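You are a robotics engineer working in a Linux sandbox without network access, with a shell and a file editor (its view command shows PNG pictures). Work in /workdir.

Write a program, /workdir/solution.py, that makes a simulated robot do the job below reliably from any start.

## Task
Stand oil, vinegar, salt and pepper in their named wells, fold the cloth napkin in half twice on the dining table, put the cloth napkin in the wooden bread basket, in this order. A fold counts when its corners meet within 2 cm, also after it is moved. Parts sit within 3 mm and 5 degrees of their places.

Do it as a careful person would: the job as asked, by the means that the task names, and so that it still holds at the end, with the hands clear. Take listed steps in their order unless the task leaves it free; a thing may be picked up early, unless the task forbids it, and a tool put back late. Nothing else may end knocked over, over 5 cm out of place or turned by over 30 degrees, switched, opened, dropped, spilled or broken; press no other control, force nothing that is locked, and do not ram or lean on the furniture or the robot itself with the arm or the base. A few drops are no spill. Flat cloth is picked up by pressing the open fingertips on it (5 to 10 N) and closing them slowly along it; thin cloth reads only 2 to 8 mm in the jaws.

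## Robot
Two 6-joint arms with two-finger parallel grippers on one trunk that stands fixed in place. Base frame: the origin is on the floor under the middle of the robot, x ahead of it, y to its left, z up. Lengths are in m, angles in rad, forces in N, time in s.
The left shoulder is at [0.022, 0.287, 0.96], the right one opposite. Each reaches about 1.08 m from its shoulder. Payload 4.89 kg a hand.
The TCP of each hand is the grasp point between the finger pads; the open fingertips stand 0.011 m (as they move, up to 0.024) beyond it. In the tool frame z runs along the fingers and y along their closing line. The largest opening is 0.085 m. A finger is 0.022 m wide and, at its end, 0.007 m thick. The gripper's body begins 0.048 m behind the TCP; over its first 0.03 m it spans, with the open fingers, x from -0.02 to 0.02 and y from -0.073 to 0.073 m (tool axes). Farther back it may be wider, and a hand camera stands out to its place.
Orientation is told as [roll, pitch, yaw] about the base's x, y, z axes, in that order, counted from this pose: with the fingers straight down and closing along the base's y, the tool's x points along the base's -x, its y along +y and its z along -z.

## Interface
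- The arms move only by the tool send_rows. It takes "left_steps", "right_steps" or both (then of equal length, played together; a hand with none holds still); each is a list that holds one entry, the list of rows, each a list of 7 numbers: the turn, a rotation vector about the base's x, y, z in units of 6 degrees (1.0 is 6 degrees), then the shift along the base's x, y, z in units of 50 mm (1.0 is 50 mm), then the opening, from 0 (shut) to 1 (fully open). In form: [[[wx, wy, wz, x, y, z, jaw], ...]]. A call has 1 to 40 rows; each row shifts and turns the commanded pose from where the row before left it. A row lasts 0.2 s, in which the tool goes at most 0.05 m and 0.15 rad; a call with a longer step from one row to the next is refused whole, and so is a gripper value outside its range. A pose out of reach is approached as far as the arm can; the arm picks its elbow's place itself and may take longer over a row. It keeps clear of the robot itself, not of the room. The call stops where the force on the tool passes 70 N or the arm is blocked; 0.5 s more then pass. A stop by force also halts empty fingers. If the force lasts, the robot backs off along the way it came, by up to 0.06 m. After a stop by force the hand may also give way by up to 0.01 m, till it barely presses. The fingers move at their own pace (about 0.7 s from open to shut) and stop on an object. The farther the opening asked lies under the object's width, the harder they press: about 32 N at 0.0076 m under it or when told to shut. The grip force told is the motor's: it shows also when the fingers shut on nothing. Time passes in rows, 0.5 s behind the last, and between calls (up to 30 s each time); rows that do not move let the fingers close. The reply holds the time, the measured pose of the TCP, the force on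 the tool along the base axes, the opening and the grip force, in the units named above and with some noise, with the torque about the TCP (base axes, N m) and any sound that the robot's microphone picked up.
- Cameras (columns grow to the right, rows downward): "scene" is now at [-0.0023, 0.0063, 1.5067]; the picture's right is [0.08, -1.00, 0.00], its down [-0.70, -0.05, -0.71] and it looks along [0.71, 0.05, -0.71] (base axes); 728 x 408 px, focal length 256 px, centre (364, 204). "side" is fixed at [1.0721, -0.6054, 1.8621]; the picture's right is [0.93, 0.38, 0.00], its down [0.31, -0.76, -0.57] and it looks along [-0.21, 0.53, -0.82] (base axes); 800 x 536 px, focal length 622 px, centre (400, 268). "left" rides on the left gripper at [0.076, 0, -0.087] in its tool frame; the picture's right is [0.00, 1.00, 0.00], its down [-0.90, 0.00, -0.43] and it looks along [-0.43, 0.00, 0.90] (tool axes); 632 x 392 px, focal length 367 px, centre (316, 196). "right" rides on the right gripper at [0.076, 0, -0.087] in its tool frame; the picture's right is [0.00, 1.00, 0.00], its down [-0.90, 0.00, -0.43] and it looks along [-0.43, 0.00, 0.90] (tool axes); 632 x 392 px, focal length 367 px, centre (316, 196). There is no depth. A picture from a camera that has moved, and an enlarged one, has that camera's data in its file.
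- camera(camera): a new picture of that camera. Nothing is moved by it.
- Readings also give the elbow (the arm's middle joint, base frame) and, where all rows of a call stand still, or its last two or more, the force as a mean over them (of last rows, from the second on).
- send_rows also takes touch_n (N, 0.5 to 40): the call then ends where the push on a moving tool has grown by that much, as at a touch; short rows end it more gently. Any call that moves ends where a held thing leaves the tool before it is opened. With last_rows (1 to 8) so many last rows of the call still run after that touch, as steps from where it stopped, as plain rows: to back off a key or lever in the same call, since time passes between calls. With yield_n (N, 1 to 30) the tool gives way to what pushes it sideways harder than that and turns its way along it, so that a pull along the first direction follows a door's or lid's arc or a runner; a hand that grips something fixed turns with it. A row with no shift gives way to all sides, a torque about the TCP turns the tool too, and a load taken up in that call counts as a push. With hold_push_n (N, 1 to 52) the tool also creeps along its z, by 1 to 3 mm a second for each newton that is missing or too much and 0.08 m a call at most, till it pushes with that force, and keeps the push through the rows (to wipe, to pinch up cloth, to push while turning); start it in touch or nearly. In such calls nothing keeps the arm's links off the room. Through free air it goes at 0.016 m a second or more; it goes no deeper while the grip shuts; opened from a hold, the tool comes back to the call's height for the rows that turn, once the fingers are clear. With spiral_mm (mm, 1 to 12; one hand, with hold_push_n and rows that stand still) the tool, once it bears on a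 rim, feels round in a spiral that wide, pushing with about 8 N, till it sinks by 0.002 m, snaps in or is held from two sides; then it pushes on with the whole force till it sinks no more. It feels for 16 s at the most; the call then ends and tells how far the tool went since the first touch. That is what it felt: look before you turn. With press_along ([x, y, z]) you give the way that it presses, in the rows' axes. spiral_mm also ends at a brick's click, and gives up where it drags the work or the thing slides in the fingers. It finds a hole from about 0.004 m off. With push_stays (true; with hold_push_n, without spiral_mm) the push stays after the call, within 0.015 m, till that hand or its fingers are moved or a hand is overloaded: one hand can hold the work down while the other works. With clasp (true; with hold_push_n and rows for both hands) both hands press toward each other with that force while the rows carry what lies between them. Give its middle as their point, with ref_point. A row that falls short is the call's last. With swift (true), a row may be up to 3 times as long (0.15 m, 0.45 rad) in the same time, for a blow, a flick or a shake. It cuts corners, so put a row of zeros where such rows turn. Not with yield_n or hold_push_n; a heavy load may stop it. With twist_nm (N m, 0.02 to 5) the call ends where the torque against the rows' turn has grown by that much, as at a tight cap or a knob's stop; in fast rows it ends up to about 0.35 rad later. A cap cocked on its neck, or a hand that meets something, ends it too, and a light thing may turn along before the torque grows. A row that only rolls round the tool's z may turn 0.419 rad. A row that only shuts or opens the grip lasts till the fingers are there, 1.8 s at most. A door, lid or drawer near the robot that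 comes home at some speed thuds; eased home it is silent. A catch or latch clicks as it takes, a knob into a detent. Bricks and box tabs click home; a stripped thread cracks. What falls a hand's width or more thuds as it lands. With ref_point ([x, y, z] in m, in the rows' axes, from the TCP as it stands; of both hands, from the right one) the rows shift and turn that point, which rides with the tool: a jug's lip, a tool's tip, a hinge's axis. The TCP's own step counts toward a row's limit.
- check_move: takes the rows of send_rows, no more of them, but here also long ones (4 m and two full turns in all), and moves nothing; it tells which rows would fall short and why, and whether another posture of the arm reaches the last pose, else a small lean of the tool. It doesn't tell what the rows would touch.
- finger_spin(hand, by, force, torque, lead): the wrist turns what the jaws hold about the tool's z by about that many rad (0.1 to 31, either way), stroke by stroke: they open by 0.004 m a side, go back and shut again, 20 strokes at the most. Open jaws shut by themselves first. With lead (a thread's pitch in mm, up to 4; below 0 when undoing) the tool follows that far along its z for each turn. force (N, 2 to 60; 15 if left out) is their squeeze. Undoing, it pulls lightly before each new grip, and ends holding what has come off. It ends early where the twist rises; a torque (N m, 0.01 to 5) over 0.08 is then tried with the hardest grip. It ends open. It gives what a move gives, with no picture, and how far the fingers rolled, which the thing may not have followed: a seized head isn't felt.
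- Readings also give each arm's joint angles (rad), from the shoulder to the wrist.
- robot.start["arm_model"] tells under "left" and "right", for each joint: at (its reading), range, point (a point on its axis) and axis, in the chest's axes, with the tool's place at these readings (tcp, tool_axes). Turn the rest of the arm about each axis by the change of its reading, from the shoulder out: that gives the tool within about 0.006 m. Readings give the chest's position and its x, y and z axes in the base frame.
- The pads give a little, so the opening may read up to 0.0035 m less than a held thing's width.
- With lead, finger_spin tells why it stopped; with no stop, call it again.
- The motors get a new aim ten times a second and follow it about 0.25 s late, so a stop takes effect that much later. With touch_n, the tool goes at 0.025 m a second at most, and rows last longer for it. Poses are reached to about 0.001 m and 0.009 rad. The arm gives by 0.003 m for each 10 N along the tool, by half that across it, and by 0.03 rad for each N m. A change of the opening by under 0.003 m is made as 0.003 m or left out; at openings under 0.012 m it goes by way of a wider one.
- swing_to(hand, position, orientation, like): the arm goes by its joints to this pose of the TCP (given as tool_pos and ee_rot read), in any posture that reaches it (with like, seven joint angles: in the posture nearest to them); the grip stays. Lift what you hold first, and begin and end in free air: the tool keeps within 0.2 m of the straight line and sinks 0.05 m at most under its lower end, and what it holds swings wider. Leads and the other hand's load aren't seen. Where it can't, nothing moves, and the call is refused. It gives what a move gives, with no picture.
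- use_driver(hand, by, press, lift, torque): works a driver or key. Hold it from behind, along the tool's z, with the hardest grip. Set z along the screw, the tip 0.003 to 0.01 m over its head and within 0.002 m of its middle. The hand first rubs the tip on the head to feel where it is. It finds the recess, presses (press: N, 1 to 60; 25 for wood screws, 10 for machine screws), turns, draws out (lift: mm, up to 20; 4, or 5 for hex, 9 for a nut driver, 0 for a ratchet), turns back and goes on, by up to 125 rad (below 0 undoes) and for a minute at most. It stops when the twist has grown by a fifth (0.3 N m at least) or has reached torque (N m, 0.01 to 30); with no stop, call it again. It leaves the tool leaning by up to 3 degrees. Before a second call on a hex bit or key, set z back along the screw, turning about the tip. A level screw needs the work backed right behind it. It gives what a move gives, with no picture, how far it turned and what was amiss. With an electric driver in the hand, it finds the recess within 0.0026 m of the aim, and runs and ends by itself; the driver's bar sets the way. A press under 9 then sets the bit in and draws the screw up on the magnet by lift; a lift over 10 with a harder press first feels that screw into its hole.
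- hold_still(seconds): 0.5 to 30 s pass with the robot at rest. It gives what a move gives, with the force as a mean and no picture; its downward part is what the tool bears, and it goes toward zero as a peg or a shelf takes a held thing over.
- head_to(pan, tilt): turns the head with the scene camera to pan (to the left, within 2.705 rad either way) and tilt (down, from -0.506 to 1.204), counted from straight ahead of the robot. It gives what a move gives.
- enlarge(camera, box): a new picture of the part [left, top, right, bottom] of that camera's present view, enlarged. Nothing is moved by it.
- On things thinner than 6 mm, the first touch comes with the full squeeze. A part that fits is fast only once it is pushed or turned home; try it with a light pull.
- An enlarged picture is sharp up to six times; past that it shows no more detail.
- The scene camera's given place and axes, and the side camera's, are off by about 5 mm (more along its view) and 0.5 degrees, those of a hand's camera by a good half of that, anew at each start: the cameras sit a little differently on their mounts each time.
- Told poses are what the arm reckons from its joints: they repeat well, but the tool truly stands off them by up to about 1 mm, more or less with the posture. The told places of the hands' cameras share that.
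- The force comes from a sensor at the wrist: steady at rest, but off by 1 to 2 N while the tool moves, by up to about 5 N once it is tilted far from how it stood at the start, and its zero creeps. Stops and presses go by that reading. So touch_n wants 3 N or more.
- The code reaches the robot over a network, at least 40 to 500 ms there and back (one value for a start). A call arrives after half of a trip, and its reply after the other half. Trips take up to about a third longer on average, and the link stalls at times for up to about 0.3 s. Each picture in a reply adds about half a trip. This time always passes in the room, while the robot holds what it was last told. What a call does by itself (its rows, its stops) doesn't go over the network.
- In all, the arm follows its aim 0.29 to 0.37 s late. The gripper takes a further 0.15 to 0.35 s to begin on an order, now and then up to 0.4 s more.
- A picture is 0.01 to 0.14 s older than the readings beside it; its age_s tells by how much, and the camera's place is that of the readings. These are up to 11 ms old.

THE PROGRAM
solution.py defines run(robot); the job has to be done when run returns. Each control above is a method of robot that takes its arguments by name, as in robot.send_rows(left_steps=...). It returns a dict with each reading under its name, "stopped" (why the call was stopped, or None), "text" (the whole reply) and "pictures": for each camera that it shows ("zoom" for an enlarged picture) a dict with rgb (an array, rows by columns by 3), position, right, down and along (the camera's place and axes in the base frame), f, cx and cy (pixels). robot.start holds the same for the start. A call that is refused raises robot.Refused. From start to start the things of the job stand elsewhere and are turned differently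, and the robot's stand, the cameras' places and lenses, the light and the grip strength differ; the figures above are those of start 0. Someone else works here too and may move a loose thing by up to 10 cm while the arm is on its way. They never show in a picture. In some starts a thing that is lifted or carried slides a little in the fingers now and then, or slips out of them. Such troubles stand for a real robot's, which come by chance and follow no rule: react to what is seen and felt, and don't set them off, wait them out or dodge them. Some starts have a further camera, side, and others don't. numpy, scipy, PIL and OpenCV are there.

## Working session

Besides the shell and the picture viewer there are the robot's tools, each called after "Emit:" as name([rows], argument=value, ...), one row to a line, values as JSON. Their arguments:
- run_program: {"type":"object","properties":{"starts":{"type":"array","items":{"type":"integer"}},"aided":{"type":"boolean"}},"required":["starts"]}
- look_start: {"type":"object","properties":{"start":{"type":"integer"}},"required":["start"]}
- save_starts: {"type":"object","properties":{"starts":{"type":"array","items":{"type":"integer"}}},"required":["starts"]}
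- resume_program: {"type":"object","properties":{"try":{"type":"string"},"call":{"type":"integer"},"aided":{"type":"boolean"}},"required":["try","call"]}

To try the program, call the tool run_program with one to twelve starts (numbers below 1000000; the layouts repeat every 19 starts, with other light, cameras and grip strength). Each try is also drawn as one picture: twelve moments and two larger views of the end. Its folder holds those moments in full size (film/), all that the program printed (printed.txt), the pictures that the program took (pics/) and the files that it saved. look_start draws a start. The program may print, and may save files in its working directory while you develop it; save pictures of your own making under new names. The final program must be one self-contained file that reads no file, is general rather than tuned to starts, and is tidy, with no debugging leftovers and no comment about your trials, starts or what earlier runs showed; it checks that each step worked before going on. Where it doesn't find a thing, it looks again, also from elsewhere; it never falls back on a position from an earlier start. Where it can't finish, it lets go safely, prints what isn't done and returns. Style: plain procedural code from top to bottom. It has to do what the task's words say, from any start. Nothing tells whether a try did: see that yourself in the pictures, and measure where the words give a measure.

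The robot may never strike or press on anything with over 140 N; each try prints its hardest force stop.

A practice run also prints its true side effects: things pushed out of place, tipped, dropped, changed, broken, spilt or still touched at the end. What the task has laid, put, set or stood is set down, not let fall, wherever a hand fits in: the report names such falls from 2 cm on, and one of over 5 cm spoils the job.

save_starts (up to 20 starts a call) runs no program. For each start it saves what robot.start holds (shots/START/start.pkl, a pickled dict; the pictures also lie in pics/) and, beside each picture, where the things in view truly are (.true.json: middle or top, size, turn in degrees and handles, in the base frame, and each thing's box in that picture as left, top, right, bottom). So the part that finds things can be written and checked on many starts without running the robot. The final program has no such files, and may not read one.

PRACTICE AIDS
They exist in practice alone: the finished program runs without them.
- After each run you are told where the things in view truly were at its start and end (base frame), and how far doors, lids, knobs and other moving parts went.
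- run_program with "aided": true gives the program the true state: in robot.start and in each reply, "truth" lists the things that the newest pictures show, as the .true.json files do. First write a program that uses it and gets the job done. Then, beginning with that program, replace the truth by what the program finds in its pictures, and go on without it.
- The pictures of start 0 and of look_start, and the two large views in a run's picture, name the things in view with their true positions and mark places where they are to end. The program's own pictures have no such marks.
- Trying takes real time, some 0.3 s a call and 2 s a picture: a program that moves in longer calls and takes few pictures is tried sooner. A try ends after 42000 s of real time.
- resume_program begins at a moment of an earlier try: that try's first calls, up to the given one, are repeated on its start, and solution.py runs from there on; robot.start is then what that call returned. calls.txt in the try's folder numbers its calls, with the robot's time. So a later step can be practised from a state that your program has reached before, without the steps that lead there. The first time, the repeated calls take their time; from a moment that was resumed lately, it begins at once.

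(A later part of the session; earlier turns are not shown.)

View /workdir/my/b2034.png

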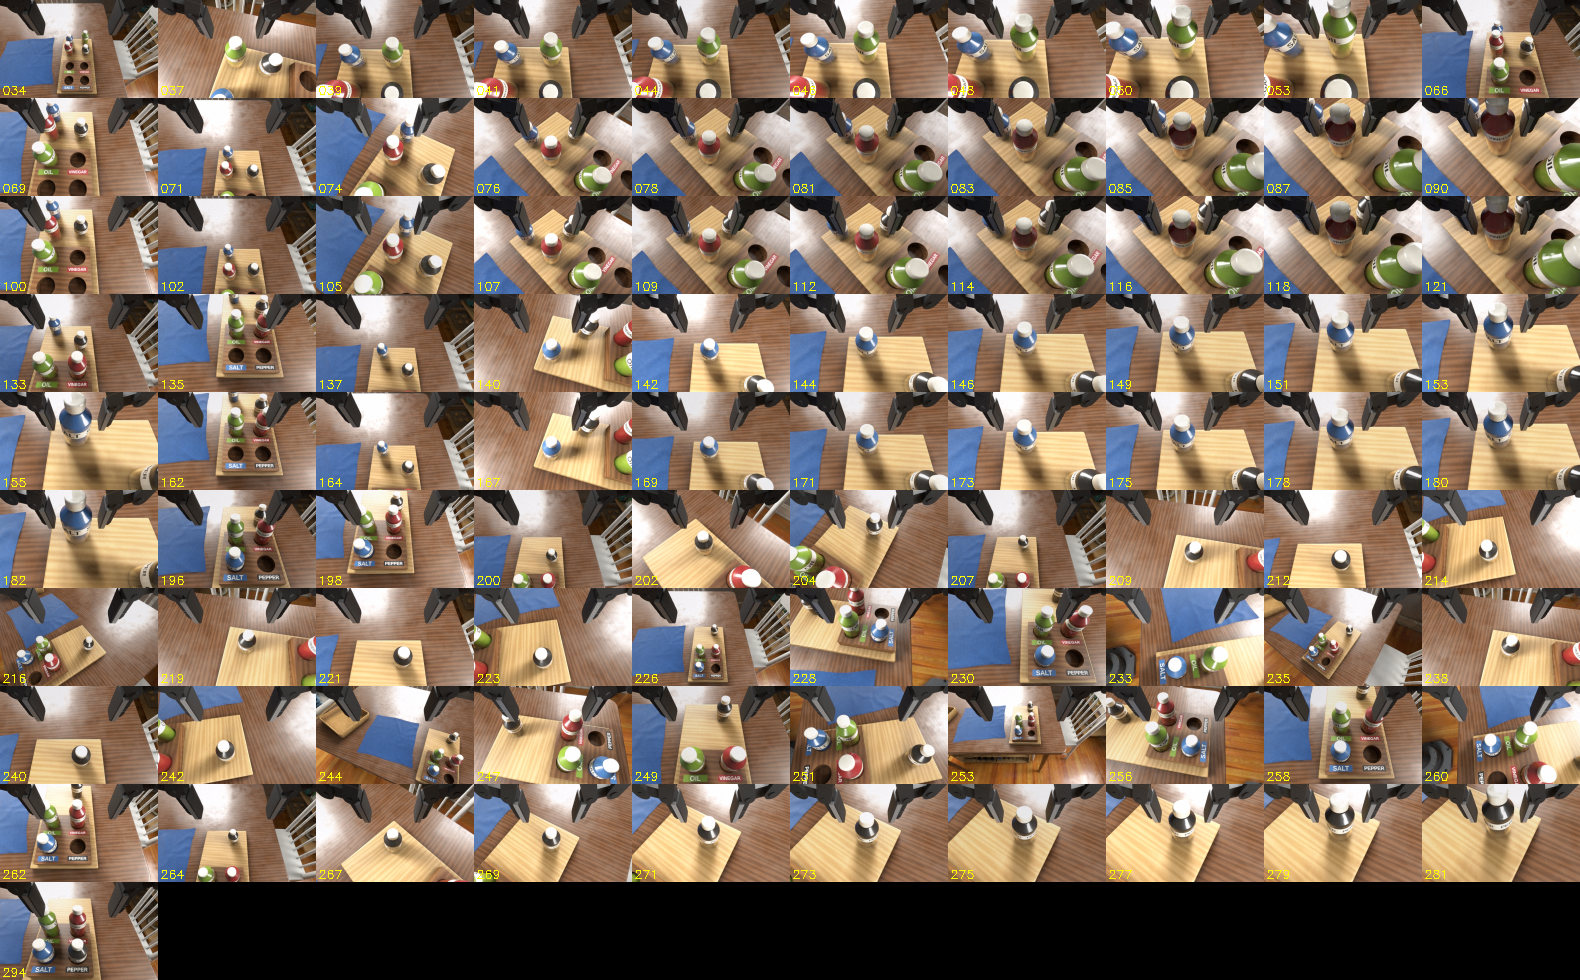

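View /workdir/my/b2028.png

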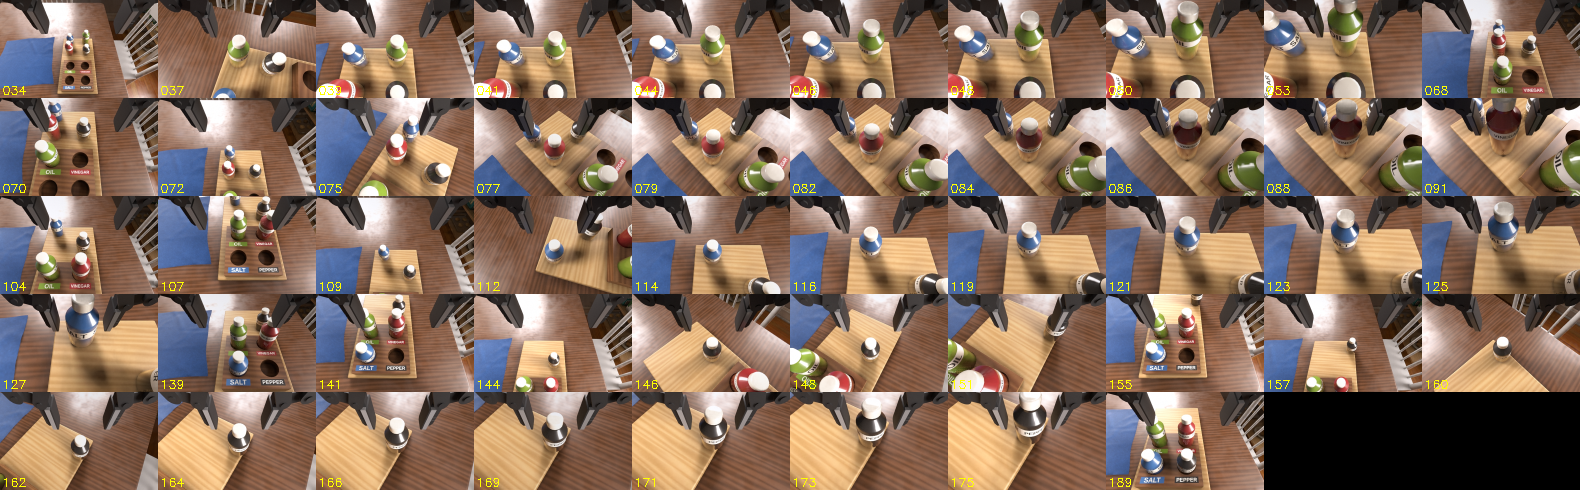

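View /workdir/my/b2033.png

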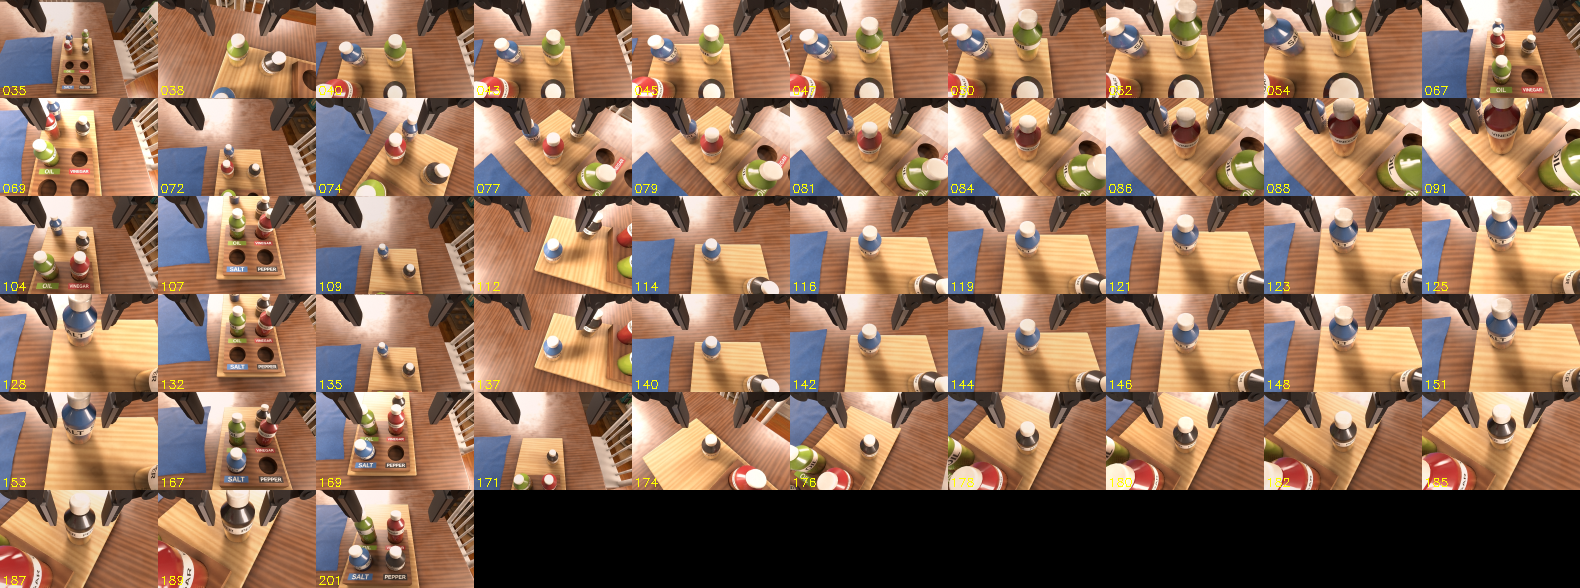

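```bash
cd /workdir; for d in runs/056_*; do echo -n "${d#runs/056_start}:$(ls $d/pics/*_right.png | wc -l) "; done; echo; cmp solution.py my/main_056.py && echo final
```

```text
2024:52 2025:52 2026:52 2027:52 2028:57 2029:52 2030:52 2031:52 2032:52 2033:62 2034:100 2035:52 
final
```

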